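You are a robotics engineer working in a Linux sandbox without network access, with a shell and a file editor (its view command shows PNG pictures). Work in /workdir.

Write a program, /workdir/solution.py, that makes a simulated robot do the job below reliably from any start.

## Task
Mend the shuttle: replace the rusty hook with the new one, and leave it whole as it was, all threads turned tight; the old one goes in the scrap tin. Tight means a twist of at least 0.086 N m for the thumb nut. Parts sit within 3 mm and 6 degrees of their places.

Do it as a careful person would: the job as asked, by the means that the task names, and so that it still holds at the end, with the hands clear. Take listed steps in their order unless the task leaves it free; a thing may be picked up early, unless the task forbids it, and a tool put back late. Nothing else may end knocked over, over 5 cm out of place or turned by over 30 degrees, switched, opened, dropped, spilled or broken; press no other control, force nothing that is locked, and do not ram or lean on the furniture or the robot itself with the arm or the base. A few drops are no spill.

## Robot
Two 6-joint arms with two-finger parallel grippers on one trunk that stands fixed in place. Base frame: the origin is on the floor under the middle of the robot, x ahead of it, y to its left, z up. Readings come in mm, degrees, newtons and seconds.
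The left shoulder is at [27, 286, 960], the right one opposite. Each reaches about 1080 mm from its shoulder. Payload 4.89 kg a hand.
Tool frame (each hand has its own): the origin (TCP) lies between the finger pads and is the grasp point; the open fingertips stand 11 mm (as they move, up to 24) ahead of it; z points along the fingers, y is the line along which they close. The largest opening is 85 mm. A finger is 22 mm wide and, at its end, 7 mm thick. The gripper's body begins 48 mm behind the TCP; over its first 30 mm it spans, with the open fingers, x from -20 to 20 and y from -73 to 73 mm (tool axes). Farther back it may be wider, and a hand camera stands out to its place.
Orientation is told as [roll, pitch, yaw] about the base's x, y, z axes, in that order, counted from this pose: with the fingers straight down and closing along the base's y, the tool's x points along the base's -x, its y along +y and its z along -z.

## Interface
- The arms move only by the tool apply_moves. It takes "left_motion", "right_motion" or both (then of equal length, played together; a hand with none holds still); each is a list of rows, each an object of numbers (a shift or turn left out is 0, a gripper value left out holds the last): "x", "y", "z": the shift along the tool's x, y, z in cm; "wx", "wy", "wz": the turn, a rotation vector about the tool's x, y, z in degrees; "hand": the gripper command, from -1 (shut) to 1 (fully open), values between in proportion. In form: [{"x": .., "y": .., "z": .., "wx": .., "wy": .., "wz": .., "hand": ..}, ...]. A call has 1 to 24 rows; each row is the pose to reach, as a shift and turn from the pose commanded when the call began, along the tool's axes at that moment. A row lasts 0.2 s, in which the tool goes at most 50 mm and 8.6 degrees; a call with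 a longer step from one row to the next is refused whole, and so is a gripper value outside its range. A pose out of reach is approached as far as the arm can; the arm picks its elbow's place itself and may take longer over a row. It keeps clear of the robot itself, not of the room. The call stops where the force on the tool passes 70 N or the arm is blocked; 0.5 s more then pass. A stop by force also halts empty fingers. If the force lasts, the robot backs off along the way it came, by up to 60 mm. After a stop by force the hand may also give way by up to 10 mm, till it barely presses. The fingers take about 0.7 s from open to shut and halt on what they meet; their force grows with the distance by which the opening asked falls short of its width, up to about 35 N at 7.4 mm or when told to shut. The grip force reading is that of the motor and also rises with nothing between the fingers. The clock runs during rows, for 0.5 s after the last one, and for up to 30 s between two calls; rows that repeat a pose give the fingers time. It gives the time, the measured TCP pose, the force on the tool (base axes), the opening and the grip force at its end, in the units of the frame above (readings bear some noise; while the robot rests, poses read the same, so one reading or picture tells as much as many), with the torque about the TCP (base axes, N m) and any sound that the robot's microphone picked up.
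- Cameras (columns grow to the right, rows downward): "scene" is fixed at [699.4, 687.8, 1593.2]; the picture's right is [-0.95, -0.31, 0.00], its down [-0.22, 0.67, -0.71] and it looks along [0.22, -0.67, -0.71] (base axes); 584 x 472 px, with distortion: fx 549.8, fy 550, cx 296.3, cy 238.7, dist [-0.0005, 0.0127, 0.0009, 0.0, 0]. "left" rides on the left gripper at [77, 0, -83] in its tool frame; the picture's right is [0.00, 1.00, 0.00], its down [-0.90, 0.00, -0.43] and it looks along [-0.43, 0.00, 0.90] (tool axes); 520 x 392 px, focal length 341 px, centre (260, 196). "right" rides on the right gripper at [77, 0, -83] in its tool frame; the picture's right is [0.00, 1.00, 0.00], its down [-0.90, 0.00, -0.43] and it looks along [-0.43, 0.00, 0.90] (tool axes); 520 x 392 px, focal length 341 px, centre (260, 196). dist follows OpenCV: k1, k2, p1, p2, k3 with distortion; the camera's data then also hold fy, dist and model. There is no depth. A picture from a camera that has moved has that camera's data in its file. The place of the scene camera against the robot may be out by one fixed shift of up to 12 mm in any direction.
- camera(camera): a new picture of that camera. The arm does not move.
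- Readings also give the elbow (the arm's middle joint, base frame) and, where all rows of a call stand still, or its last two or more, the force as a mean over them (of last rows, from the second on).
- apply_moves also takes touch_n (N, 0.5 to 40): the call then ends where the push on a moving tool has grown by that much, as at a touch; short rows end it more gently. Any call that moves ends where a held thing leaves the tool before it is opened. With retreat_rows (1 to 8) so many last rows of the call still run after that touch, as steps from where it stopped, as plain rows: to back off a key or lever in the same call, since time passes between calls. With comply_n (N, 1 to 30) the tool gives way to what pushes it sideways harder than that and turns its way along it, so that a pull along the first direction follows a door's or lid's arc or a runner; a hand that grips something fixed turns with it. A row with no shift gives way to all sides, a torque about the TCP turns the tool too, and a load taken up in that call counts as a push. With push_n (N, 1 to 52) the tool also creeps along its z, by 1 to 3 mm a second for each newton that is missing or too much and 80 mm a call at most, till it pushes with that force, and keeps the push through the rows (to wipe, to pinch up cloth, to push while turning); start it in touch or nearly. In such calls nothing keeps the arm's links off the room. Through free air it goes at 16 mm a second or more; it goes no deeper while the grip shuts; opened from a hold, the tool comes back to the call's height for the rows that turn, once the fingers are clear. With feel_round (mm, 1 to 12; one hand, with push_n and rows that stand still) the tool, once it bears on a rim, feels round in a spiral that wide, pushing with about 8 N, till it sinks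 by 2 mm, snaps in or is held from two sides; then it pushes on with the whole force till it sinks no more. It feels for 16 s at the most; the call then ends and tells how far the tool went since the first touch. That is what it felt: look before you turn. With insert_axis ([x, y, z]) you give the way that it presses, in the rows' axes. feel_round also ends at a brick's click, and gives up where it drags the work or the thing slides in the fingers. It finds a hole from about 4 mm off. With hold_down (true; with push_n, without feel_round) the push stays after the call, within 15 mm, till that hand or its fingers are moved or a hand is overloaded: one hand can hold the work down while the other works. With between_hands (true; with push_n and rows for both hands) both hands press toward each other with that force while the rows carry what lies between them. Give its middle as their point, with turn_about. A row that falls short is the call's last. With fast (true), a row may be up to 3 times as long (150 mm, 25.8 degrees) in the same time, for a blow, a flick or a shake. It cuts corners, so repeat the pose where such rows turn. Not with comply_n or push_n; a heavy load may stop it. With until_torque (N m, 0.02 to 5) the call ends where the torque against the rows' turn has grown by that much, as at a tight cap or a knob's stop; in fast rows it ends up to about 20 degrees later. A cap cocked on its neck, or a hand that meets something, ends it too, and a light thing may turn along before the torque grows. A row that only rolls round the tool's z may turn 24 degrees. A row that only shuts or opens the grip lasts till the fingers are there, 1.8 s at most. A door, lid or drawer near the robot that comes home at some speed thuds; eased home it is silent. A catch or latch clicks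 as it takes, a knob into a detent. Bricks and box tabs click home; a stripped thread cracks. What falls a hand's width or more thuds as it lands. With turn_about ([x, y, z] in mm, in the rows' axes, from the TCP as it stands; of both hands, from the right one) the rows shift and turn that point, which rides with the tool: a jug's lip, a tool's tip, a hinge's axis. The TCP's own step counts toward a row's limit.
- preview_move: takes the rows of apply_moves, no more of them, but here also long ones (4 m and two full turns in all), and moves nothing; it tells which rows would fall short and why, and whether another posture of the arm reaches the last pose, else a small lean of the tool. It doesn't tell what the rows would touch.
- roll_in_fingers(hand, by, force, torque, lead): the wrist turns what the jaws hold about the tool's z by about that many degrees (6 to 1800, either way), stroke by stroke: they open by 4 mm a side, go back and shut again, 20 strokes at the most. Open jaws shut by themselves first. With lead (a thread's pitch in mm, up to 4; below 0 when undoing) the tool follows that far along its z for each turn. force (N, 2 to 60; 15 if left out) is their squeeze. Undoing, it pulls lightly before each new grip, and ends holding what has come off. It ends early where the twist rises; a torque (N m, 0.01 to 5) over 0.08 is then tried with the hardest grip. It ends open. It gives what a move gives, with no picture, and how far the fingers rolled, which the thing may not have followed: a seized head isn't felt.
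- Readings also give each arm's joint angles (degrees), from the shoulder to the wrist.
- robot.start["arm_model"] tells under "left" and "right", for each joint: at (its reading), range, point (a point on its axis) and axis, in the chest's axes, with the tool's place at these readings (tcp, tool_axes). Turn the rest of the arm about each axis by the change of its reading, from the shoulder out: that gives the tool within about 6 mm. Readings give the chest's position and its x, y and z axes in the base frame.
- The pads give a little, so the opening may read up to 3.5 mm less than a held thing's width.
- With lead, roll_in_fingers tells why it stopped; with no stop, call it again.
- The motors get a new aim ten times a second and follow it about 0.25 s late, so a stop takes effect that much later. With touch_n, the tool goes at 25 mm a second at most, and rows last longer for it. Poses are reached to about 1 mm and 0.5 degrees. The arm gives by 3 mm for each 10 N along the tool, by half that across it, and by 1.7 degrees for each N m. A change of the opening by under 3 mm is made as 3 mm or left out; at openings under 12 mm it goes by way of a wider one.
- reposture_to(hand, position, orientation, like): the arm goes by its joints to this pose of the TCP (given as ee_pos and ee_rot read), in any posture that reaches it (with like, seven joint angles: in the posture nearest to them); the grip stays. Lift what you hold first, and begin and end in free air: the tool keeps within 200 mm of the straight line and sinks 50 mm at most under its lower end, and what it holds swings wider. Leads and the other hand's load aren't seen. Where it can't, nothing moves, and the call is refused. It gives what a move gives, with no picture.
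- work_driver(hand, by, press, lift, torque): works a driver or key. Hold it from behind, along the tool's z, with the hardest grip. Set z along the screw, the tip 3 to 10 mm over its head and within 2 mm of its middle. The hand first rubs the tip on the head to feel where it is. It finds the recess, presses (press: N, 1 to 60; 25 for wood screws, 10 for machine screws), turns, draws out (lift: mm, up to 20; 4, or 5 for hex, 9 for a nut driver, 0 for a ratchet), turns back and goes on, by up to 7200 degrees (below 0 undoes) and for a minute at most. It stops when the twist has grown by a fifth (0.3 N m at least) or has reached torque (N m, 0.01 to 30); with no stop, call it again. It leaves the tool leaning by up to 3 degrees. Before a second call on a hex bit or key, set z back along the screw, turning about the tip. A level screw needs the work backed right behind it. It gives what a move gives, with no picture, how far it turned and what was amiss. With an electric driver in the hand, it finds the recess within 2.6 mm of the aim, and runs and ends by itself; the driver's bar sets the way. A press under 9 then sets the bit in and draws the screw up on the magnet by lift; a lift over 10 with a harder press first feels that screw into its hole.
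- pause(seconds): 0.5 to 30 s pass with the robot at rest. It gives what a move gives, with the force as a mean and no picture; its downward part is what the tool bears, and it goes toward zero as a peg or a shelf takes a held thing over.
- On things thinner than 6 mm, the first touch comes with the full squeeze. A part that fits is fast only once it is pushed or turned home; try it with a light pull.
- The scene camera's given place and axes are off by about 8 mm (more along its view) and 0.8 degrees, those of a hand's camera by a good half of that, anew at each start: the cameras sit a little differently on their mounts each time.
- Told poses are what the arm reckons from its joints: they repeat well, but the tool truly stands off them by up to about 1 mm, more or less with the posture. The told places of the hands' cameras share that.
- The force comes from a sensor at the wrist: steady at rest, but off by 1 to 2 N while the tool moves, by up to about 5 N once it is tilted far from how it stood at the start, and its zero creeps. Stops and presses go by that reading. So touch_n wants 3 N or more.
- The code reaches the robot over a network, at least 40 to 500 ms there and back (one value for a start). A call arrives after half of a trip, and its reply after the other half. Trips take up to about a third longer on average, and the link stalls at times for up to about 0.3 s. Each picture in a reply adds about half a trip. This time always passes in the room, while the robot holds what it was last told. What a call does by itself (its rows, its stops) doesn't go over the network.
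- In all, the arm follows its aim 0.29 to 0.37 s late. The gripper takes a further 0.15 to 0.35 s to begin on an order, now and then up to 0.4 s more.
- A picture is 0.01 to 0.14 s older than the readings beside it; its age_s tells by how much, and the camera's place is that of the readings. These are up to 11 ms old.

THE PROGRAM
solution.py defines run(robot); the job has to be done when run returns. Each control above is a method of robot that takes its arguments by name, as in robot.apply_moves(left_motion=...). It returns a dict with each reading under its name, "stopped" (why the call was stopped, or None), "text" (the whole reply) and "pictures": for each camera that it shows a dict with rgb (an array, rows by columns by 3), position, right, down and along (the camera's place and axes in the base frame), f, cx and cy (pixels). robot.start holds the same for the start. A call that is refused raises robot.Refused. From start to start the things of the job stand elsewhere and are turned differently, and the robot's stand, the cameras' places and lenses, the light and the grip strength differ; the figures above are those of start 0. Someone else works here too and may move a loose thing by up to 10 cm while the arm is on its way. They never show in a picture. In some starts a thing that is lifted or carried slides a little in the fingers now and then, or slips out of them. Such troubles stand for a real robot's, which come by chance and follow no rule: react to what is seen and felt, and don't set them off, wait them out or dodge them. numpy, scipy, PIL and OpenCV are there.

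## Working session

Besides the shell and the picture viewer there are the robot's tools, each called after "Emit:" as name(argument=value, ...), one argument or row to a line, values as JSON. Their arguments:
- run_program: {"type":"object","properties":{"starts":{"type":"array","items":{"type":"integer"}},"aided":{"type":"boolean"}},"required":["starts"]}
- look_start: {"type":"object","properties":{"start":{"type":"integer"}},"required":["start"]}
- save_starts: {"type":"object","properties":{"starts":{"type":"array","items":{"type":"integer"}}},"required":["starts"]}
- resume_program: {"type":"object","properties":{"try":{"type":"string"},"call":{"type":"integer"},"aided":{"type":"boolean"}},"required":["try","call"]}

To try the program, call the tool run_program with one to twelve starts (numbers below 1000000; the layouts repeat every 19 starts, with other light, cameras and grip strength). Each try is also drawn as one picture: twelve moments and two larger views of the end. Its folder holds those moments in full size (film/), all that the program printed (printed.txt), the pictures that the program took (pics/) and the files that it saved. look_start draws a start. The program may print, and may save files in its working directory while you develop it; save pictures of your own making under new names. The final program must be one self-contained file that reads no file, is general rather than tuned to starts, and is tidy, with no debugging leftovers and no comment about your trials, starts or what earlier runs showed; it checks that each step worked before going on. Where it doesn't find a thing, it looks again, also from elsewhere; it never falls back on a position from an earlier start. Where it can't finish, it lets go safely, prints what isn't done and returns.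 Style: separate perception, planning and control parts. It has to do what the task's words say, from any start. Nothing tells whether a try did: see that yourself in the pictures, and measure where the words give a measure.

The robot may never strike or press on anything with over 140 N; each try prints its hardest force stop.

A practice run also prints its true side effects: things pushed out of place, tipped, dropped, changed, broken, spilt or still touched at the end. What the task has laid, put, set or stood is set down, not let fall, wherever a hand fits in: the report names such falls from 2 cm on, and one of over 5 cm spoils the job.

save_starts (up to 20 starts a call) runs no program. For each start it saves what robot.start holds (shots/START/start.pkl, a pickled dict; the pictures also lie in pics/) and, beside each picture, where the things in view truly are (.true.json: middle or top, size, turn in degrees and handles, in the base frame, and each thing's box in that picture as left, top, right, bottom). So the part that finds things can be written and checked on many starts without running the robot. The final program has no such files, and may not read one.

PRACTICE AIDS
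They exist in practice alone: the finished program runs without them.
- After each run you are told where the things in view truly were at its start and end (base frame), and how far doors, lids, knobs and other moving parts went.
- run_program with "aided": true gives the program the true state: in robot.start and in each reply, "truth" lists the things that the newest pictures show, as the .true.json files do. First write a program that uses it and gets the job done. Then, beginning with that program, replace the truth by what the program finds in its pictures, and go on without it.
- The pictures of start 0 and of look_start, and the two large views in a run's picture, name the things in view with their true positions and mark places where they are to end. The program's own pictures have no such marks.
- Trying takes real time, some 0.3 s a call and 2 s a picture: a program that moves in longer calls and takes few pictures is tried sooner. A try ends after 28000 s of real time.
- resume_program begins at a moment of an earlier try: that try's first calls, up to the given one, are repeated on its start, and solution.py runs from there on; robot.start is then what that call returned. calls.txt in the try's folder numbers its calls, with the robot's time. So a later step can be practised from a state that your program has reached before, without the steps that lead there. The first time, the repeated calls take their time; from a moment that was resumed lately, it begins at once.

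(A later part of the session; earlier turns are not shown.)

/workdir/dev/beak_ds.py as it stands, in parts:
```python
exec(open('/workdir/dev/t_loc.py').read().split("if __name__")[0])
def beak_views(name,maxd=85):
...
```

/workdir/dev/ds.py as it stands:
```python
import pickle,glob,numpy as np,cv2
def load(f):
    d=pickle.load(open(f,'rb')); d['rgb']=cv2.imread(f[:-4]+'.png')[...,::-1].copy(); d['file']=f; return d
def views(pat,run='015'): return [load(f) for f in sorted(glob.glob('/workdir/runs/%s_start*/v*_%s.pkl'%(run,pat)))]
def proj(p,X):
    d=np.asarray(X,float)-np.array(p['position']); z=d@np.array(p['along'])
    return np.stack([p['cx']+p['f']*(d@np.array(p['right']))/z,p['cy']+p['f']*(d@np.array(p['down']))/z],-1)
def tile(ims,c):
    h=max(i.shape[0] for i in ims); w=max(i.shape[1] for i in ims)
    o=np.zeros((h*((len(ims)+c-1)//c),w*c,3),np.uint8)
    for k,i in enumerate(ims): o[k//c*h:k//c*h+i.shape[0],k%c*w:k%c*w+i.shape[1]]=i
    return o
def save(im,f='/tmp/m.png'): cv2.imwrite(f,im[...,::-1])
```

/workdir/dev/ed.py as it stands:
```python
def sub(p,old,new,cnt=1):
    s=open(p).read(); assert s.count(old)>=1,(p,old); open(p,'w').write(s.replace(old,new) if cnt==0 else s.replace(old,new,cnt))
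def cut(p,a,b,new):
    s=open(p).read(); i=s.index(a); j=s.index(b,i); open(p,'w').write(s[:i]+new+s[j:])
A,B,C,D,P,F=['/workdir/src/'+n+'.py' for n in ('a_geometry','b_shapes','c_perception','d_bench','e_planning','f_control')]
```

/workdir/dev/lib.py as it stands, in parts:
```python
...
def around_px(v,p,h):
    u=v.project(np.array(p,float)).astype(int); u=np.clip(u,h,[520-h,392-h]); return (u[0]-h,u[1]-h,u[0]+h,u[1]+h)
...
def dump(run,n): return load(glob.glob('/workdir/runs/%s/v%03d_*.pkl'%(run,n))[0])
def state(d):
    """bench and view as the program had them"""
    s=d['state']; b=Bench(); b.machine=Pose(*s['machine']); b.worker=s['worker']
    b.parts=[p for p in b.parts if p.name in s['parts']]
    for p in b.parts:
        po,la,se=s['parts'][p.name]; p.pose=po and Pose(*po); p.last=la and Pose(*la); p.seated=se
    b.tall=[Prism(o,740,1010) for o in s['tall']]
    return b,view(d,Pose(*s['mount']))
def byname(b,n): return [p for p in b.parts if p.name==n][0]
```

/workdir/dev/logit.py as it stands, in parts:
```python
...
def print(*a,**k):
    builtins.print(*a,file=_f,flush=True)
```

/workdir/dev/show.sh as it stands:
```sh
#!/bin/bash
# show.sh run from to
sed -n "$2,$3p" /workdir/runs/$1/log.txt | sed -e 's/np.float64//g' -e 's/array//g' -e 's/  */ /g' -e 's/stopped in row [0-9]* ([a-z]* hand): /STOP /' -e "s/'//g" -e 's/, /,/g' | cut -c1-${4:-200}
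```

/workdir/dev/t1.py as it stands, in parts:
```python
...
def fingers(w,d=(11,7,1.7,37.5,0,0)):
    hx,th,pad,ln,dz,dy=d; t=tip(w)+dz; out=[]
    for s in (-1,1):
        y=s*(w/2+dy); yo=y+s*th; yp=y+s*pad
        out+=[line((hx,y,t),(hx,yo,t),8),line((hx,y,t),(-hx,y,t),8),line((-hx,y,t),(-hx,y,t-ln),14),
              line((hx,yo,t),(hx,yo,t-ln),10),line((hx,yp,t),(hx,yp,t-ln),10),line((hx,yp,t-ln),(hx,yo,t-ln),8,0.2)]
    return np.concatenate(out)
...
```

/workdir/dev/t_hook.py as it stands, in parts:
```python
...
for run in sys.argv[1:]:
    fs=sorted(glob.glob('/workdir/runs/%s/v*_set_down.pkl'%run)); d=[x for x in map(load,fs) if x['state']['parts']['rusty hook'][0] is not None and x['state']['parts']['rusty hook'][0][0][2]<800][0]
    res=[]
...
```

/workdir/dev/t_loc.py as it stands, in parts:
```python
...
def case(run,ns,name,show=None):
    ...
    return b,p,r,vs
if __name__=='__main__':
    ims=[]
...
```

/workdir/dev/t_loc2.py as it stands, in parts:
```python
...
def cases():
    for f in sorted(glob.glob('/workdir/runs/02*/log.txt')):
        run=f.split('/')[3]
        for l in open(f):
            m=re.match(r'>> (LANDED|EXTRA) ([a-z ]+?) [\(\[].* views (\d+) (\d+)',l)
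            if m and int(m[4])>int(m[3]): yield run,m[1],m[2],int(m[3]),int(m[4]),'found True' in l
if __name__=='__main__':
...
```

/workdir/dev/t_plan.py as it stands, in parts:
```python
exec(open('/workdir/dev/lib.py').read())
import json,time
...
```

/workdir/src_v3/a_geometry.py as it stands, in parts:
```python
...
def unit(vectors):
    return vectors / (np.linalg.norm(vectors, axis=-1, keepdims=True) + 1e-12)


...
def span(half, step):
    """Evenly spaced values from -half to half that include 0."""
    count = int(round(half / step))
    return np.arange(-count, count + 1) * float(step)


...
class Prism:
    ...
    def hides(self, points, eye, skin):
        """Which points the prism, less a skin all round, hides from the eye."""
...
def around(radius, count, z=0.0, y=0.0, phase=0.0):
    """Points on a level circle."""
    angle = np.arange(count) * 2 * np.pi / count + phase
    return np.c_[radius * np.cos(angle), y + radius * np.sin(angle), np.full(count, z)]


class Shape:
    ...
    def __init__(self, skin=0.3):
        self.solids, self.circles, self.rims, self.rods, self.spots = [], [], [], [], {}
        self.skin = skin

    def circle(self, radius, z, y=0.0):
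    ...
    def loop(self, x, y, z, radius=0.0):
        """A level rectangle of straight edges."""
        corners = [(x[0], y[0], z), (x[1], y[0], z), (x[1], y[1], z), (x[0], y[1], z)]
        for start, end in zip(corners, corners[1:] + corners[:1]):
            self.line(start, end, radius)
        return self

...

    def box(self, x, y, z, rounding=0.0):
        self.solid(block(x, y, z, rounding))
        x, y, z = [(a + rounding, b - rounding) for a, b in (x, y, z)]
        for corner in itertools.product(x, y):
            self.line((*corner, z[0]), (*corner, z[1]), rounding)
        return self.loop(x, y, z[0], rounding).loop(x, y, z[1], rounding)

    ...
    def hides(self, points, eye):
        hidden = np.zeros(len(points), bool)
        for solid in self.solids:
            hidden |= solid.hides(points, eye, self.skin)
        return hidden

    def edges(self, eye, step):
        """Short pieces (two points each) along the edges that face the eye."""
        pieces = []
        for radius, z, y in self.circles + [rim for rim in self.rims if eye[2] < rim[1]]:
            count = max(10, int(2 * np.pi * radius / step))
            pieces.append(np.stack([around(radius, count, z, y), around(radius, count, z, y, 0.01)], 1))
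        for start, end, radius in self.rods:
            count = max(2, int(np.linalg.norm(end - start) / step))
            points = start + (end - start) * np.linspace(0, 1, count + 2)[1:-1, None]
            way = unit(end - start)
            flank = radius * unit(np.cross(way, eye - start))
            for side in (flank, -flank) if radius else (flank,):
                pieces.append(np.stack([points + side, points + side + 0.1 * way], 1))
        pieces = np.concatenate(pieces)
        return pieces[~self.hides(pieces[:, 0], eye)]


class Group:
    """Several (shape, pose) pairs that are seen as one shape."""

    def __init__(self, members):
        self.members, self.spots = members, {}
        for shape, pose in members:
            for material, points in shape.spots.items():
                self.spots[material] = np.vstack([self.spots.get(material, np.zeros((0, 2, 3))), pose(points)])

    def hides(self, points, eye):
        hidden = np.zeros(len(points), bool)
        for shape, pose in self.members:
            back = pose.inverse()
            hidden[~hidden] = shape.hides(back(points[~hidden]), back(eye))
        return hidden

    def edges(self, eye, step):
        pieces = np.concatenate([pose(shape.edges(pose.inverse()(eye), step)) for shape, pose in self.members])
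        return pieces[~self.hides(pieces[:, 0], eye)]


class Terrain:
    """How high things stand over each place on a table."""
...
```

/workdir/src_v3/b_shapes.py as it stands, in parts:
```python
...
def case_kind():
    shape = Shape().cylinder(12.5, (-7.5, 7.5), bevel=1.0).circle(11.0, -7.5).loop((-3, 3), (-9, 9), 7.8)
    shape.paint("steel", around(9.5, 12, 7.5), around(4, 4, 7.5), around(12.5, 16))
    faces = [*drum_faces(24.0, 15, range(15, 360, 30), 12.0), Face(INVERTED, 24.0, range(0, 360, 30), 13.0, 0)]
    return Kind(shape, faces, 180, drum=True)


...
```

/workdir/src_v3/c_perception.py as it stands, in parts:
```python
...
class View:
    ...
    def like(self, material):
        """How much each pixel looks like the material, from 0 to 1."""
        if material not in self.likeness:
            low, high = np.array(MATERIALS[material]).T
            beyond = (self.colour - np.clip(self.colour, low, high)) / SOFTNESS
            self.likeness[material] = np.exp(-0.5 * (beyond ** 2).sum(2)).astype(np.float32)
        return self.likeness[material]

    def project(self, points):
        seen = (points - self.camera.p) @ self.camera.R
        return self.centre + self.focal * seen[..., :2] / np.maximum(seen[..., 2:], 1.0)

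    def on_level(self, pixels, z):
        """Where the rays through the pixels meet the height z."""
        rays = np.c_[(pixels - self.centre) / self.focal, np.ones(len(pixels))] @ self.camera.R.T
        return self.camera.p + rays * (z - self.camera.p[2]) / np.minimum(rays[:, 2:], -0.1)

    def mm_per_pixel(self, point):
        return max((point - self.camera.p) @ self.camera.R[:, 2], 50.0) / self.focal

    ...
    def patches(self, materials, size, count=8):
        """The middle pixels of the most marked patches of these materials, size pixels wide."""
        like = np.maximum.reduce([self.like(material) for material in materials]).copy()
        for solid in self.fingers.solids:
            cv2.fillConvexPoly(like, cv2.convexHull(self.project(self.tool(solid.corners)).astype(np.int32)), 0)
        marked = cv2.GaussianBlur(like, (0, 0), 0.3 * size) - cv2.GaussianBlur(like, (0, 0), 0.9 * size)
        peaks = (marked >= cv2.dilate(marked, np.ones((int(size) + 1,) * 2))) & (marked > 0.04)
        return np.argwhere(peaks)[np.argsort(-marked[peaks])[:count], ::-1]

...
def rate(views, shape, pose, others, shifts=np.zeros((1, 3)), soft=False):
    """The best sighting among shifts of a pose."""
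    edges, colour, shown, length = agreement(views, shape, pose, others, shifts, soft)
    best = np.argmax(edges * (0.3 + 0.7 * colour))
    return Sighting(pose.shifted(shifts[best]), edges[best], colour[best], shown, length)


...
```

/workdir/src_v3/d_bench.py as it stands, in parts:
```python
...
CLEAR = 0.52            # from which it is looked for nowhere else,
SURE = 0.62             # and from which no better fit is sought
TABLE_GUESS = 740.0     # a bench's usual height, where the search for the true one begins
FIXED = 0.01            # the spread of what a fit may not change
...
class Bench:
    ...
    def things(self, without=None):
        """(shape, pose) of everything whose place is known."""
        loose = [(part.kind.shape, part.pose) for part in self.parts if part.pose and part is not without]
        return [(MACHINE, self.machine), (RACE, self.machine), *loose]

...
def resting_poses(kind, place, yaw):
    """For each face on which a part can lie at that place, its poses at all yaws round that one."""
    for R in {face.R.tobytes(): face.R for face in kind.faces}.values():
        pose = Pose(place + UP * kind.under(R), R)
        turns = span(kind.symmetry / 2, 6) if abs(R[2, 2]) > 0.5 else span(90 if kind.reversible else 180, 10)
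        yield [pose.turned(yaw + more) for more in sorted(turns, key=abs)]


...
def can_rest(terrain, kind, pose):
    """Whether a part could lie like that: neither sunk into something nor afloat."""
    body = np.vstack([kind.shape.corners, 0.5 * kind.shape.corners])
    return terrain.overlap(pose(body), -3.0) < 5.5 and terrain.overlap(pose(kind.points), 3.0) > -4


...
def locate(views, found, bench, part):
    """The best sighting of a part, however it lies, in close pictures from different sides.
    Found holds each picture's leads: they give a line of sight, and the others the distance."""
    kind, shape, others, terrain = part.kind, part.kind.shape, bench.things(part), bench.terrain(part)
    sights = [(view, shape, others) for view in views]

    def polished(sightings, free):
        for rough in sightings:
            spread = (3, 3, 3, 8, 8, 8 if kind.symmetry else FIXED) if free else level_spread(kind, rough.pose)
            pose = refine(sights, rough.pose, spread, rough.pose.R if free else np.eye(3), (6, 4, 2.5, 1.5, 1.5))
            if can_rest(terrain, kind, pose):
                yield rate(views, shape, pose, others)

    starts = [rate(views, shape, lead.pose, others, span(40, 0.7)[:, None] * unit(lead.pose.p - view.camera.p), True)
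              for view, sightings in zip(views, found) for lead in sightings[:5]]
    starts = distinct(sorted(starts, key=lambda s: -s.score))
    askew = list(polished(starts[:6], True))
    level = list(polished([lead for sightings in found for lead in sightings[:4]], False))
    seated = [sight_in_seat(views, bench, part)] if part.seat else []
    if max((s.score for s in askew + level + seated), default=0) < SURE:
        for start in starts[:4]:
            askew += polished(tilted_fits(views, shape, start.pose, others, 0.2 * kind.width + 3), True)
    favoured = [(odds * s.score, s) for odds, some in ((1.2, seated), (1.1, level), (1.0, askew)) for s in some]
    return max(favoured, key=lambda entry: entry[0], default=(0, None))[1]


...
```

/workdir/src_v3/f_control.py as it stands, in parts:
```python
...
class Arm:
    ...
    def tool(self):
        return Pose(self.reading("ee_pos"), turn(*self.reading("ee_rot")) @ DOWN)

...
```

```bash
cd /workdir; dev/show.sh 025_start138 683 765 230; grep -h "sunk" runs/02[234]_*/log.txt | awk '{print $2, $NF}' | tr -d ']' | sort | uniq -c | sort -k3 -n | awk '{printf "%s:%s×%s  ", $2,$3,$1}'
```

```text
 c496 1869 r [795.4,-187.9,895.3] [0.1,0.1,68.6] w16.4 F[-0.1,0.3,-0.6] T0.01 
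 v093 carry c497
 measure_hold inner thumb nut [-0.2 0. 18.7] -> [-0.2 -0. 18.7] world [ 795.5 -187.7 876.6] y136.1 t0 | true [795.0,-189.0,876.0] y-44 t179 (0.0s)
 c498 1871 r [795.5,-187.9,884.8] [0.1,0.1,68.5] w16.4 F[0.2,-0.2,-0.1] T0.03 {touch_n: 5} 
 sink to [ 795.6 -187.8 877.8] y68.6 t180
 c499 1874 r [795.3,-187.7,872.5] [0.2,0.0,68.6] w16.4 F[-0.4,-0.2,4.3] T0.02 {push_n: 5,comply_n: 2} 
 sunk False [-0.3 0.1 -5.3]
 c500 1877 r [795.5,-187.5,888.9] [0.1,0.1,68.5] w16.4 F[0.6,-0.1,-1.1] T0.00 {touch_n: 15} 
 c501 1878 r [795.5,-187.7,891.6] [0.5,-0.1,69.0] w16.4 F[0.2,-0.4,-1.1] T-0.01 {touch_n: 15} 
 v094 carry c502
 measure_hold inner thumb nut [-0.2 -0. 18.7] -> [-0.2 -0. 18.6] world [ 795.5 -187.4 873. ] y136.5 t1 | true [795.0,-188.0,873.0] y-44 t179 (0.0s)
 c503 1880 r [795.9,-187.9,884.8] [0.0,0.1,68.5] w16.4 F[0.3,0.1,-0.2] T0.03 {touch_n: 5} 
 sink to [ 795.7 -187.8 877.8] y68.6 t180
 c504 1883 r [795.6,-187.9,872.6] [0.0,-0.6,68.6] w16.4 F[-2.3,-0.7,5.6] T0.06 {push_n: 5,comply_n: 2} 
 sunk False [-0.1 -0.1 -5.2]
!! Mishap ("it doesnt go into its seat",)
 c505 1886 r [795.5,-187.7,893.0] [-0.1,-0.5,68.5] w16.4 F[0.5,-0.4,-1.0] T0.00 {touch_n: 15} 
 c506 1887 r [795.7,-187.6,894.6] [-0.1,-0.5,68.5] w16.4 F[0.4,-0.3,-0.9] T0.00 {touch_n: 15} 
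 c507 1890 r [792.4,-35.2,895.8] [0.2,-0.1,91.3] w0.0 F[-0.1,-0.2,-0.1] T0.02 [heard: thud,STOP the held thing left the tool; the commanded pose is now the measured ]
 c508 1892 r [792.4,-35.2,895.8] [0.2,-0.1,91.3] w0.0 F[0.4,-0.4,-0.2] T0.02 {seconds: 1.5} 
!! Mishap ("it isnt between the fingers",)
 c509 1894 r [792.4,-35.2,895.8] [0.2,-0.1,91.3] w85.1 F[-0.1,-0.5,-0.3] T0.02 
 c510 1898 r [792.4,-35.2,826.2] [0.2,-0.1,91.3] w85.1 F[0.2,-0.7,-0.1] T0.01 {touch_n: 6} 
 v095 inspect c511
 leads inner thumb nut [867.1 -37. 750.1] y89.9 t90 0.59; [867.3 -37.8 746.6] y158.8 t0 0.40 | true [795.0,-112.0,853.0] y60 t0 (2.4s)
 c512 1903 r [792.4,-35.0,910.2] [0.2,-0.1,91.3] w85.1 F[0.2,-0.1,-0.6] T0.00 
 c513 1906 r [791.9,-35.1,909.8] [-0.3,-0.1,0.7] w85.1 F[0.1,0.0,-0.3] T0.03 
 c514 1909 r [792.3,-34.8,872.4] [0.4,-0.1,1.3] w85.1 F[0.4,-0.4,-0.1] T0.02 {touch_n: 6} 
 v096 inspect c515
 leads inner thumb nut [867.3 -36.4 750.1] y88.9 t90 0.64; [870.2 -36.4 746.6] y158.8 t0 0.49 | true [795.0,-112.0,853.0] y60 t0 (0.8s)
 locate inner thumb nut [867.1 -36.9 750.1] y86.8 t90 0.59 (4.3s)
 c516 1916 r [792.3,-34.6,909.6] [0.4,-0.1,1.3] w85.1 F[0.1,0.0,-1.0] T0.00 
 c517 1920 r [792.9,-34.9,910.4] [-0.1,-0.2,-88.9] w85.1 F[0.3,-0.1,-0.3] T0.00 
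 c518 1924 r [792.6,-35.4,826.0] [-0.1,-0.2,-88.8] w85.1 F[0.5,-0.3,-0.1] T0.01 {touch_n: 6} 
 v097 inspect c519
 leads inner thumb nut [866.8 -36.9 750.1] y89.7 t90 0.59; [868.5 -36.8 746.6] y158.8 t0 0.40 | true [867.0,-38.0,748.0] y-4 t90 (0.2s)
 locate inner thumb nut [867. -36.9 750.1] y88.7 t90 0.58 (6.0s)
 c520 1933 r [791.4,-35.4,910.1] [0.0,-0.2,-88.8] w85.1 F[0.2,-0.2,-0.5] T0.01 
 c521 1938 r [795.0,-144.5,909.6] [0.1,-0.3,83.4] w85.1 F[0.7,0.0,-0.3] T0.02 
 c522 1940 r [795.5,-149.7,910.5] [-0.4,0.2,91.1] w85.1 F[0.4,0.5,-0.8] T0.01 
 c523 1942 r [795.5,-149.6,910.4] [-0.4,0.2,91.1] w70.0 F[0.5,0.4,-0.7] T0.00 
 c524 1943 r [795.0,-150.5,901.9] [0.4,0.2,91.1] w70.0 F[-0.1,0.3,-0.1] T0.03 {touch_n: 6} 
 v098 look_at_shuttle c525
 track_machine [ 795.2 -149.9 741.1] y1.1 t0[([864.0,-290.0,807.0],-90.0)] (0.2s)
 plan_grasp inner thumb nut (right,([864.5,-36.9,769.4]),([ 0.,-8.,-1.]),29.8) (1.1s)
 c526 1946 r [794.8,-150.3,912.0] [0.3,0.2,91.1] w70.0 F[0.6,0.0,-0.6] T0.02 
 c527 1950 r [864.9,-36.5,911.8] [0.2,-7.9,-0.6] w70.0 F[0.7,0.1,-0.7] T0.01 
 c528 1952 r [864.9,-36.6,911.7] [0.2,-7.9,-0.6] w30.1 F[0.7,0.2,-0.7] T0.01 
 c529 1957 r [864.6,-36.5,804.2] [-0.2,-8.2,-1.0] w30.1 F[0.9,0.2,-0.3] T0.01 {touch_n: 6} 
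 v099 approach c530
 confirm inner thumb nut [867.6 -37.4 750.1] y86.1 t90 sc 0.64 | true [867.0,-38.0,748.0] y-4 t90 (0.1s)
 c531 1959 r [865.3,-37.4,804.2] [0.3,-7.8,-3.3] w30.1 F[1.1,0.0,-0.4] T0.03 {touch_n: 6} 
 c532 1962 r [865.3,-37.1,769.5] [-0.1,-8.1,-3.3] w30.1 F[1.0,0.4,0.1] T0.03 {touch_n: 5} 
 c533 1963 r [865.3,-37.1,769.6] [-0.1,-8.1,-3.3] w16.7 F[0.8,0.4,0.0] T0.03 
 c534 1969 r [864.7,-37.2,850.5] [-0.1,-8.1,-3.3] w16.7 F[1.2,0.2,-1.2] T0.00 {touch_n: 15} 
 c535 1974 r [705.5,-44.4,850.7] [-0.1,34.5,63.7] w0.0 F[0.9,3.3,-0.5] T0.07 [STOP the held thing left the tool; the commanded pose is now the measured]
 c536 1976 r [705.5,-44.4,850.8] [-0.1,34.5,63.8] w0.0 F[0.7,3.4,-1.0] T0.09 {seconds: 1.5} 
!! Mishap ("it isnt between the fingers",)
 c537 1978 r [705.6,-44.3,912.2] [-0.1,34.5,63.8] w0.0 F[0.6,3.0,-1.0] T0.07 
 c538 1981 r [700.6,-55.0,911.9] [-0.2,-0.1,91.2] w0.0 F[0.0,0.2,-0.5] T0.03 
 c539 1983 r [700.5,-54.8,911.9] [-0.2,-0.1,91.2] w85.1 F[0.1,0.4,-0.2] T0.03 
 c540 1988 r [699.8,-54.5,826.6] [0.2,0.3,91.2] w85.1 F[0.0,0.1,0.3] T0.02 {touch_n: 6} 
 v100 inspect c541
 leads inner thumb nut [771. -10.1 750.1] y-65.6 t90 0.55; [770.1 -10.3 746.6] y-26.2 t0 0.48 | true [772.0,-11.0,748.0] y28 t90 (0.7s)
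 c542 1991 r [699.9,-54.8,909.9] [0.2,0.2,91.2] w85.1 F[0.5,-0.1,-0.8] T-0.01 
 c543 1994 r [700.8,-55.1,909.7] [0.1,0.1,0.9] w85.1 F[0.4,0.1,-0.6] T0.00 
 c544 1997 r [700.6,-54.6,877.1] [0.1,0.1,0.9] w85.1 F[0.6,-0.4,0.3] T0.03 {touch_n: 6} 
 v101 inspect c545
 leads inner thumb nut [771. -9.7 750.1] y117.2 t90 0.75; [774. -8.7 746.6] y-26.2 t0 0.55 | true [795.0,-112.0,853.0] y60 t0 (0.2s)
 locate inner thumb nut [771. -9.8 750.1] y121.4 t90 0.63 (0.4s)
 plan_grasp inner thumb nut (right,([761.3,-14.7,770.1]),([ 0.,-15.,27.]),29.8) (0.8s)
 c546 2000 r [700.3,-54.7,912.1] [0.1,0.1,0.9] w85.1 F[0.5,-0.3,-0.9] T0.01 
 c547 2002 r [761.4,-14.1,912.3] [-0.2,-15.0,26.9] w85.1 F[1.0,-0.4,-0.4] T0.04 
 c548 2004 r [761.3,-14.0,912.4] [-0.1,-15.0,27.3] w29.5 F[1.2,-0.7,-0.4] T0.05 
 c549 2010 r [761.3,-14.6,804.6] [-0.1,-15.0,27.3] w29.5 F[1.2,-0.2,-0.2] T0.04 {touch_n: 6} 
 v102 approach c550
 confirm inner thumb nut [771.2 -10.5 750.1] y126.2 t90 sc 0.75 | true [772.0,-11.0,748.0] y28 t90 (0.1s)
 c551 2013 r [761.9,-15.3,770.4] [-0.1,-15.0,28.3] w29.5 F[1.3,-0.3,-0.7] T0.05 {touch_n: 5} 
 c552 2014 r [761.9,-15.3,770.4] [-0.1,-15.0,28.3] w16.4 F[1.1,-0.3,-0.6] T0.05 
 c553 2017 r [761.8,-16.2,803.0] [-0.1,-15.0,28.3] w16.4 F[1.6,-0.3,-1.5] T0.03 {touch_n: 15} 
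 c554 2023 r [662.9,-41.3,802.4] [-0.1,41.7,79.2] w16.4 F[2.8,3.9,-1.2] T-0.15 
 c555 2025 r [640.2,-47.2,802.6] [0.0,55.1,91.2] w16.4 F[4.1,5.8,-2.4] T-0.45 
 v103 carry c556
True:-1.9×1  True:-1.4×3  True:-1.3×2  True:-1.1×1  True:-0.9×8  True:-0.8×19  True:-0.7×17  True:-0.6×12  True:-0.5×16  True:-0.4×6  True:-0.3×14  True:-0.2×23  True:-0.1×19  True:0.×1  True:×29  True:0.1×15  True:0.2×22  True:0.3×11  True:0.4×6  True:0.5×10  True:0.6×4  True:0.7×3  True:0.8×1  True:0.9×1  True:1.6×1  False:4.3×1  
```

```bash
cd /workdir; export OMP_NUM_THREADS=1; python - <<'E'
exec(open('/workdir/dev/lib.py').read())
ims={0:[],180:[]}
for run in ('025_start138','023_start18','025_start133'):
    cnt={0:0,180:0}
    for f in sorted(glob.glob('/workdir/runs/%s/v*_approach.pkl'%run)+glob.glob('/workdir/runs/%s/v*_set_down.pkl'%run)):
        d=load(f); 
        for t in d['truth']:
            if t['name']=='thumb nut' and 'centre' in t and t['centre'][2]<750 and np.linalg.norm(np.array(t['centre'])[:2]-d['p'][:2])<8 and t['tilt'] in(0,180) and cnt[t['tilt']]<2:
                b,v=state(d); cnt[t['tilt']]+=1
                box=around_px(v,t['centre'],36); im=cv2.resize(d['rgb'][box[1]:box[3],box[0]:box[2]],None,fx=4,fy=4,interpolation=cv2.INTER_CUBIC); cv2.putText(im,'%s %d'%(run[-3:],t['tilt']),(3,14),0,0.5,(0,255,0),1); ims[t['tilt']].append(im)
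save(tile(ims[0][:6]+ims[180][:6],6))
E
```

```text
(no output)
```

View /tmp/m.png

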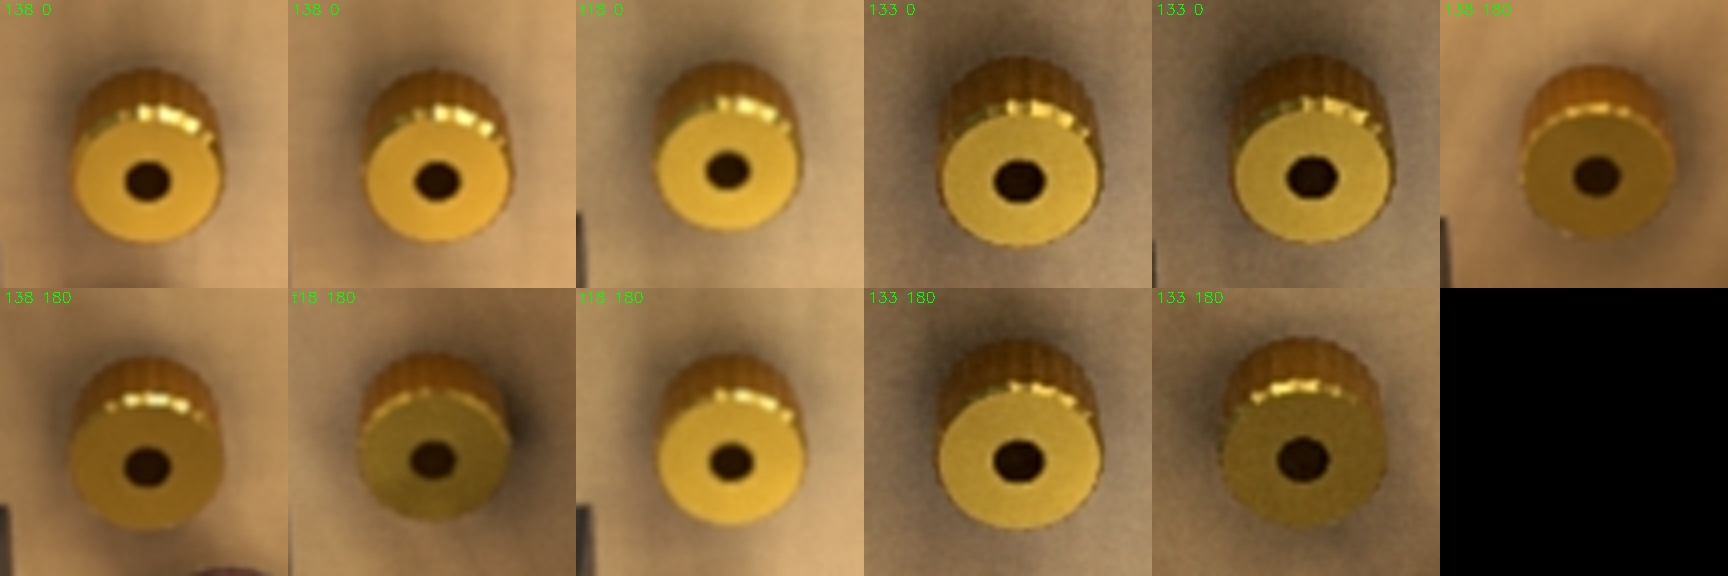

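```bash
cd /workdir; cat > dev/t_bench.py <<'E'
exec(open('/workdir/dev/t_loc.py').read().split("if __name__")[0])
import re,sys,io,contextlib
def cases():
    for f in sorted(glob.glob('/workdir/runs/02[15]*/log.txt')):
        run=f.split('/')[3]
        for l in open(f):
            m=re.match(r'>> (LANDED|EXTRA) ([a-z ]+?) [\(\[].* views (\d+) (\d+)',l)
            if m and int(m[4])>int(m[3]): yield run,m[1],m[2],int(m[3]),int(m[4]),'found True' in l
k,K_=int(sys.argv[1]),int(sys.argv[2]); only=sys.argv[3] if len(sys.argv)>3 else ''
for i,(run,w,name,a,b_,ok) in enumerate([c for c in cases() if only in c[2]]):
    if i%K_!=k: continue
    try:
        s=io.StringIO()
        with contextlib.redirect_stdout(s): b,p,r,vs=case(run,(a,a+1),name)
        if b_>a+1 and not (r and r.score>SURE):
            s=io.StringIO()
            with contextlib.redirect_stdout(s): b,p,r,vs=case(run,(a,a+1,a+2),name)
        print(w[0],s.getvalue().strip(),flush=True)
    except Exception as e: print('ERR',run,a,name,repr(e),flush=True)
E
cp -r src /tmp/src_before; export OMP_NUM_THREADS=1; (timeout 560 python dev/t_bench.py 0 2 > /tmp/b0_old.txt &  timeout 560 python dev/t_bench.py 1 2 > /tmp/b1_old.txt; wait); wc -l /tmp/b?_old.txt
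```

```text
  24 /tmp/b0_old.txt
  27 /tmp/b1_old.txt
  51 total
```

```bash
cd /workdir; python - <<'E'
exec(open('/workdir/dev/ed.py').read())
# cavity of the case
sub(A,"""        self.solids, self.circles, self.rims, self.rods, self.spots = [], [], [], [], {}
        self.skin = skin
""","""        self.solids, self.circles, self.rims, self.rods, self.cups = [], [], [], [], []
        self.spots, self.skin = {}, skin
""")
sub(A,'''    def box(self, x, y, z, rounding=0.0):''','''    def cup(self, radius, z):
        """A round hollow that is open below."""
        self.cups.append((radius, *z))
        return self.circle(radius, z[0])

    def box(self, x, y, z, rounding=0.0):''')
cut(A,'''        """Short pieces (two points each) along''','''class Group:''','''        """Short pieces (two points each) along the edges that face the eye."""
        def circle(radius, z, y=0.0):
            count = max(10, int(2 * np.pi * radius / step))
            return np.stack([around(radius, count, z, y), around(radius, count, z, y, 0.01)], 1)

        pieces = [circle(*entry) for entry in self.circles + [rim for rim in self.rims if eye[2] < rim[1]]]
        for start, end, radius in self.rods:
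            count = max(2, int(np.linalg.norm(end - start) / step))
            points = start + (end - start) * np.linspace(0, 1, count + 2)[1:-1, None]
            way = unit(end - start)
            flank = radius * unit(np.cross(way, eye - start))
            for side in (flank, -flank) if radius else (flank,):
                pieces.append(np.stack([points + side, points + side + 0.1 * way], 1))
        pieces = np.concatenate(pieces)
        pieces = pieces[~self.hides(pieces[:, 0], eye)]
        for radius, mouth, roof in (cup for cup in self.cups if eye[2] < cup[1]):
            deep = circle(radius, roof)
            sight = deep[:, 0] + (eye - deep[:, 0]) * (roof - mouth) / (roof - eye[2])
            pieces = np.concatenate([pieces, deep[np.hypot(*sight[:, :2].T) < radius - 1]])
        return pieces


''')
sub(B,""".circle(11.0, -7.5).loop(""",""".cup(11.0, (-7.5, 6.0)).loop(""")
sub(B,"""around(4, 4, 7.5), around(12.5, 16))""","""around(4, 4, 7.5), around(12.5, 16), around(6, 10, -7.5))""")
# patches by material
cut(C,'''        like = np.maximum.reduce([self.like(material) for material in materials]).copy()''','''        peaks = (marked''','''        like = np.dstack([self.like(material) for material in materials])
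        for solid in self.fingers.solids:
            cv2.fillConvexPoly(like, cv2.convexHull(self.project(self.tool(solid.corners)).astype(np.int32)), 0)
        marked = cv2.GaussianBlur(like, (0, 0), 0.3 * size) - cv2.GaussianBlur(like, (0, 0), 0.9 * size)
        marked = np.atleast_3d(marked).max(2)
''')
sub(D,"""            if can_rest(terrain, kind, pose):
                yield rate(views, shape, pose, others)
""","""            sighting = rate(views, shape, pose, others)
            if sighting.score > PLAIN or can_rest(terrain, kind, pose):
                yield sighting
""")
sub(D,"""SURE = 0.62             # and from which no better fit is sought
""","""SURE = 0.62             # from which no better fit is sought,
PLAIN = 0.72            # and from which it is believed against what is known of its neighbours
""")
E
cat > dev/t_some.py <<'E'
exec(open('/workdir/dev/t_loc.py').read().split("if __name__")[0])
L=[('025_start130',(20,21),'bobbin'),('025_start137',(85,86),'new hook'),('025_start133',(57,58),'new hook'),('025_start135',(55,56),'rusty hook'),('025_start137',(75,76),'rusty hook'),
('025_start135',(141,142),'bobbin case'),('025_start137',(304,305),'bobbin case'),('025_start134',(17,18),'bobbin case'),('025_start134',(89,90),'bobbin case'),('025_start136',(53,54),'bobbin case'),('025_start136',(17,18),'bobbin case'),('025_start138',(138,139),'bobbin case'),('025_start138',(131,132),'bobbin case'),
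('025_start140',(511,512),'outer thumb nut'),('025_start140',(565,566),'bobbin'),('025_start135',(119,120),'race ring'),('025_start131',(90,91),'bobbin case'),('025_start137',(17,18),'bobbin case')]
for run,ns,name in L[int(sys.argv[1])::2]: case(run,ns,name)
E
export OMP_NUM_THREADS=1; (timeout 500 python dev/t_some.py 0 > /tmp/s0.txt 2>&1 &  timeout 500 python dev/t_some.py 1 > /tmp/s1.txt 2>&1; wait); cat /tmp/s0.txt /tmp/s1.txt | sed -e 's/array//g' -e 's/  */ /g'
```

```text
025_start130 (20, 21) bobbin true (([ 3., 115., 9.]), 0) got err [-0.3 0.3 0.2] t0 sc 0.83 e0.87 c0.94 sh1.00 3+1s
025_start133 (57, 58) new hook true (([20., 69., 8.]), 180) got err [-0.1 -0.4 -0.3] t180 sc 0.84 e0.84 c1.00 sh0.94 0+1s
025_start137 (75, 76) rusty hook true (([ 1., 21., 126.]), 5) got err [-1.1 0.2 0.8] t5 sc 0.74 e0.75 c0.98 sh1.00 1+1s
025_start137 (304, 305) bobbin case true (([-57., 98., 8.]), 180) got err [-1.2 -0.4 -0.2] t180 sc 0.77 e0.78 c0.99 sh0.98 8+1s
025_start134 (89, 90) bobbin case true (([-152., 157., 9.]), 180) got err [-0.3 -0.1 -1.4] t180 sc 0.77 e0.78 c0.98 sh1.00 11+1s
025_start136 (17, 18) bobbin case true (([-38., 19., 97.]), 166) got err [104.3 114.1 -74.9] t0 sc 0.42 e0.42 c0.98 sh1.00 21+6s
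025_start138 (131, 132) bobbin case true (([ -3., 19., 118.]), 88) got err [ 2.7 -19.2 -1.4] t0 sc 0.44 e0.44 c0.98 sh2.00 8+5s
025_start140 (565, 566) bobbin true (([ 1., 40., 126.]), 0) got err [ 152.4 241.2 -111.1] t90 sc 0.20 e0.20 c1.00 sh0.67 2+3s
025_start131 (90, 91) bobbin case true (([ 3., 138., 8.]), 0) got err [-0.2 -1. -0.8] t0 sc 0.66 e0.66 c1.00 sh1.00 30+1s
025_start137 (85, 86) new hook true (([-154., 129., 7.]), 0) got err [-1.1 0.4 1. ] t1 sc 0.82 e0.82 c1.00 sh0.85 1+1s
025_start135 (55, 56) rusty hook true (([ 0., 21., 127.]), 6) got err [ 0.3 -0.4 -0.8] t4 sc 0.71 e0.72 c0.98 sh1.00 1+1s
025_start135 (141, 142) bobbin case true (([ 1., 189., 9.]), 180) got err [ 1.2 5.8 -10.4] t178 sc 0.73 e0.74 c1.00 sh1.00 8+1s
025_start134 (17, 18) bobbin case true (([ 6., 146., 9.]), 180) got err [ 0.6 -0.3 -1.4] t180 sc 0.77 e0.79 c0.97 sh1.00 25+1s
025_start136 (53, 54) bobbin case true (([-38., 19., 97.]), 166) got err [101.5 106.5 -74.6] t133 sc 0.62 e0.62 c1.00 sh0.56 14+6s
025_start138 (138, 139) bobbin case true (([ -3., 19., 118.]), 88) got err [ 2.7 -19.4 -1.4] t0 sc 0.32 e0.34 c0.93 sh2.00 8+4s
025_start140 (511, 512) outer thumb nut true (([ 4., 92., 7.]), 0) got err [-0.4 1.3 -1.5] t0 sc 0.77 e0.77 c1.00 sh1.00 1+0s
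025_start135 (119, 120) race ring true (([-88., 1., 25.]), 120) got err [ 53.2 -11.1 84.3] t47 sc 0.25 e0.31 c0.70 sh0.75 10+14s
025_start137 (17, 18) bobbin case true (([ 1., 115., 8.]), 0) got err [-0.6 0.1 -0.1] t0 sc 0.76 e0.76 c1.00 sh1.00 29+1s
```

```bash
cd /workdir; python - <<'E'
exec(open('/workdir/dev/ed.py').read())
sub(D,"""            if sighting.score > PLAIN or can_rest(terrain, kind, pose):
""","""            if can_rest(terrain, kind, pose) or (sighting.score > PLAIN and can_rest(bare, kind, pose)):
""")
sub(D,"""    sights = [(view, shape, others) for view in views]

    def polished""","""    sights, bare = [(view, shape, others) for view in views], Terrain(bench.level, [])

    def polished""")
sub(D,"""        turns = span(kind.symmetry / 2, 6) if abs(R[2, 2]) > 0.5 else span(90 if kind.reversible else 180, 10)
""","""        widest = kind.symmetry / 2 if abs(R[2, 2]) > 0.5 else 90 if kind.reversible else 180
        turns = span(widest, 15 if kind.drum else 6)
""")
E
export OMP_NUM_THREADS=1; python - <<'E'
exec(open('/workdir/dev/t_loc.py').read().split("if __name__")[0])
ims=[]
for run,ns,name in (('025_start136',(17,18,53,54),'bobbin case'),('025_start138',(131,132,138,139),'bobbin case'),('025_start140',(565,566,567,529),'bobbin')):
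    for n in ns:
        d=dump(run,n); b,v=state(d); p=byname(b,name); p.last=p.last or p.pose; p.pose=None; p.seated=False
        size=p.kind.width/v.mm_per_pixel(v.on_level(v.centre[None],b.level)[0])
        im=d['rgb'].copy()
        for k,px in enumerate(v.patches(p.kind.shape.spots,size,6)): cv2.circle(im,tuple(map(int,px)),int(size/2),(0,255,0),1); cv2.putText(im,str(k),tuple(map(int,px)),0,0.5,(0,255,0),1)
        ims.append(cv2.resize(im,None,fx=0.8,fy=0.8))
save(tile(ims,4))
E
```

```text
(no output)
```

View /tmp/m.png

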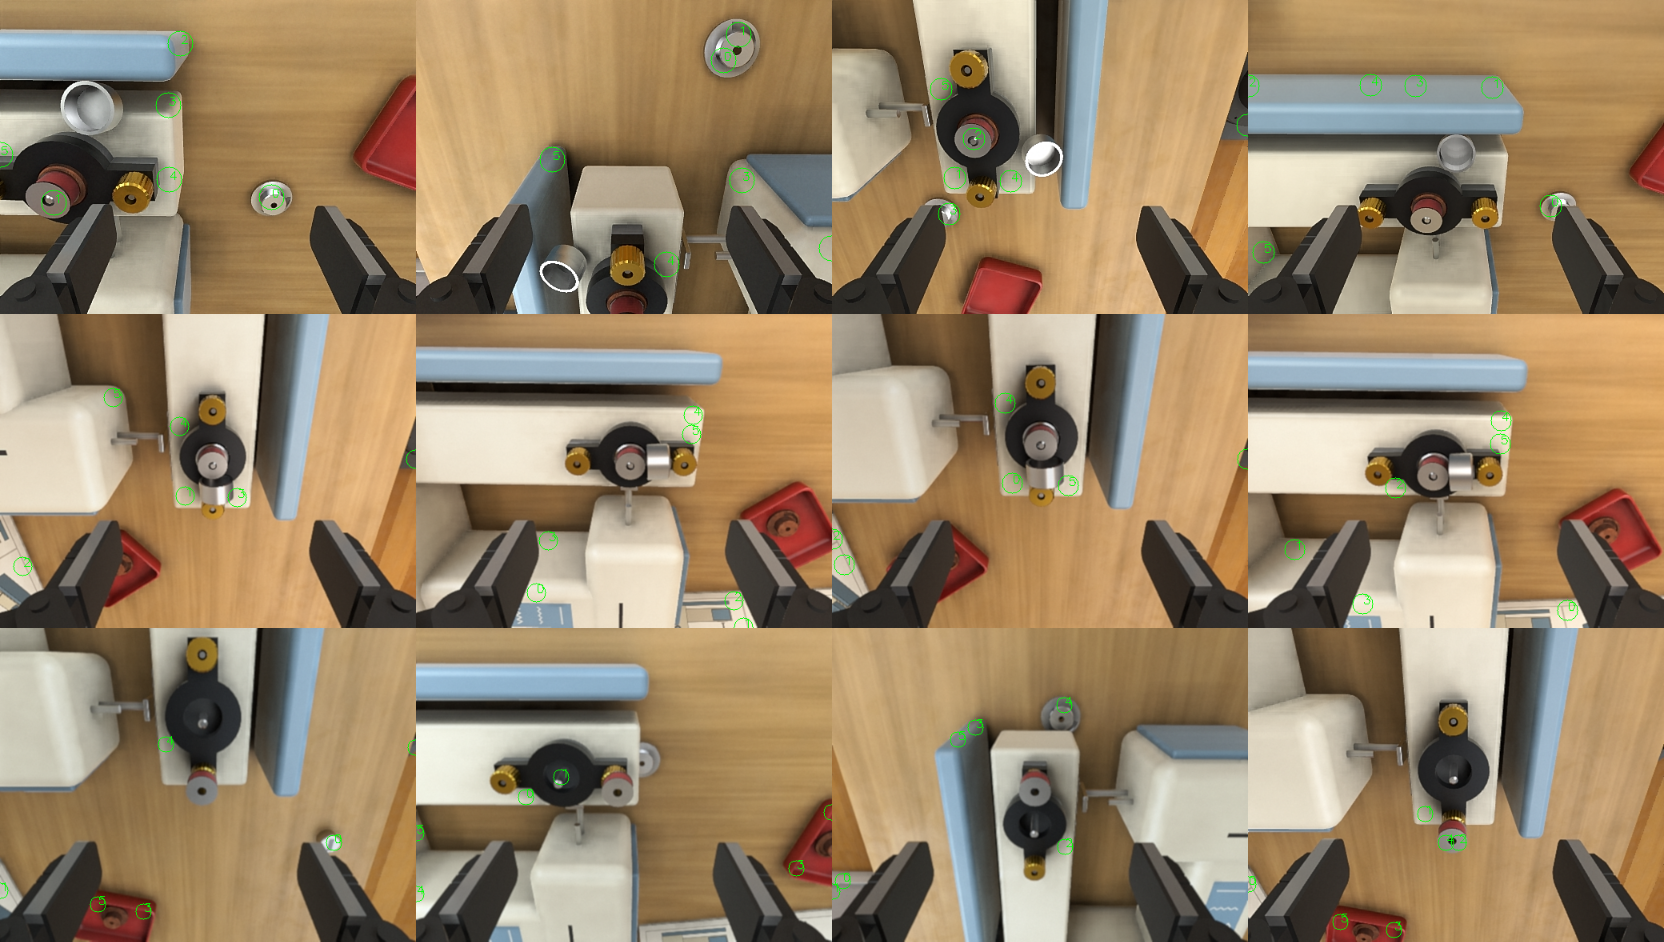

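```bash
cd /workdir; export OMP_NUM_THREADS=1; cat > /tmp/p.py <<'E'
exec(open('/workdir/dev/t_loc.py').read().split("if __name__")[0])
def strays(v,materials,size,known,count=4):
    edges=np.linalg.norm(v.grain,axis=2)
    e=np.sqrt((v.dx**2+v.dy**2).sum(2)); edges=np.clip(e/15,0,1)**2
    like=np.max([v.like(m) for m in materials],0)
    edges=edges*cv2.dilate(like,np.ones((5,5)))
    g=Group(known); pc=g.edges(v.camera.p,1.0)[:,0]
    for px in v.project(pc).astype(int):
        if 0<=px[0]<520 and 0<=px[1]<392: cv2.circle(edges,tuple(map(int,px)),3,0,-1)
    for solid in v.fingers.solids: cv2.fillConvexPoly(edges,cv2.convexHull(v.project(v.tool(solid.corners)).astype(np.int32)),0)
    marked=cv2.GaussianBlur(edges,(0,0),0.4*size)
    peaks=(marked>=cv2.dilate(marked,np.ones((int(size)+1,)*2)))&(marked>0.02)
    return np.argwhere(peaks)[np.argsort(-marked[peaks])[:count],::-1],edges
ims=[]
for run,ns,name in (('025_start136',(17,18,53,54),'bobbin case'),('025_start138',(131,132,138,139),'bobbin case'),('025_start140',(565,566,567,529),'bobbin')):
    for n in ns:
        d=dump(run,n); b,v=state(d); p=byname(b,name); p.last=p.last or p.pose; p.pose=None; p.seated=False
        size=p.kind.width/v.mm_per_pixel(v.on_level(v.centre[None],b.level+100)[0])
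        t=time.process_time(); pk,e=strays(v,p.kind.shape.spots,size,b.things(p)); print(time.process_time()-t)
        im=(d['rgb']*0.6+e[...,None]*np.array([100,0,100])).astype(np.uint8)
        for k,px in enumerate(pk): cv2.circle(im,tuple(map(int,px)),int(size/2),(0,255,0),1); cv2.putText(im,str(k),tuple(map(int,px)),0,0.5,(0,255,0),1)
        ims.append(cv2.resize(im,None,fx=0.8,fy=0.8))
save(tile(ims,4))
E
python /tmp/p.py | tr '\n' ' '
```

```text
0.12946010999999996 0.13094881200000008 0.1436027350000001 0.10719841399999996 0.11896450799999991 0.10979500599999992 0.10880877600000005 0.11428821999999994 0.09839148300000011 0.09877941299999993 0.1005578869999999 0.11680108500000008 
```

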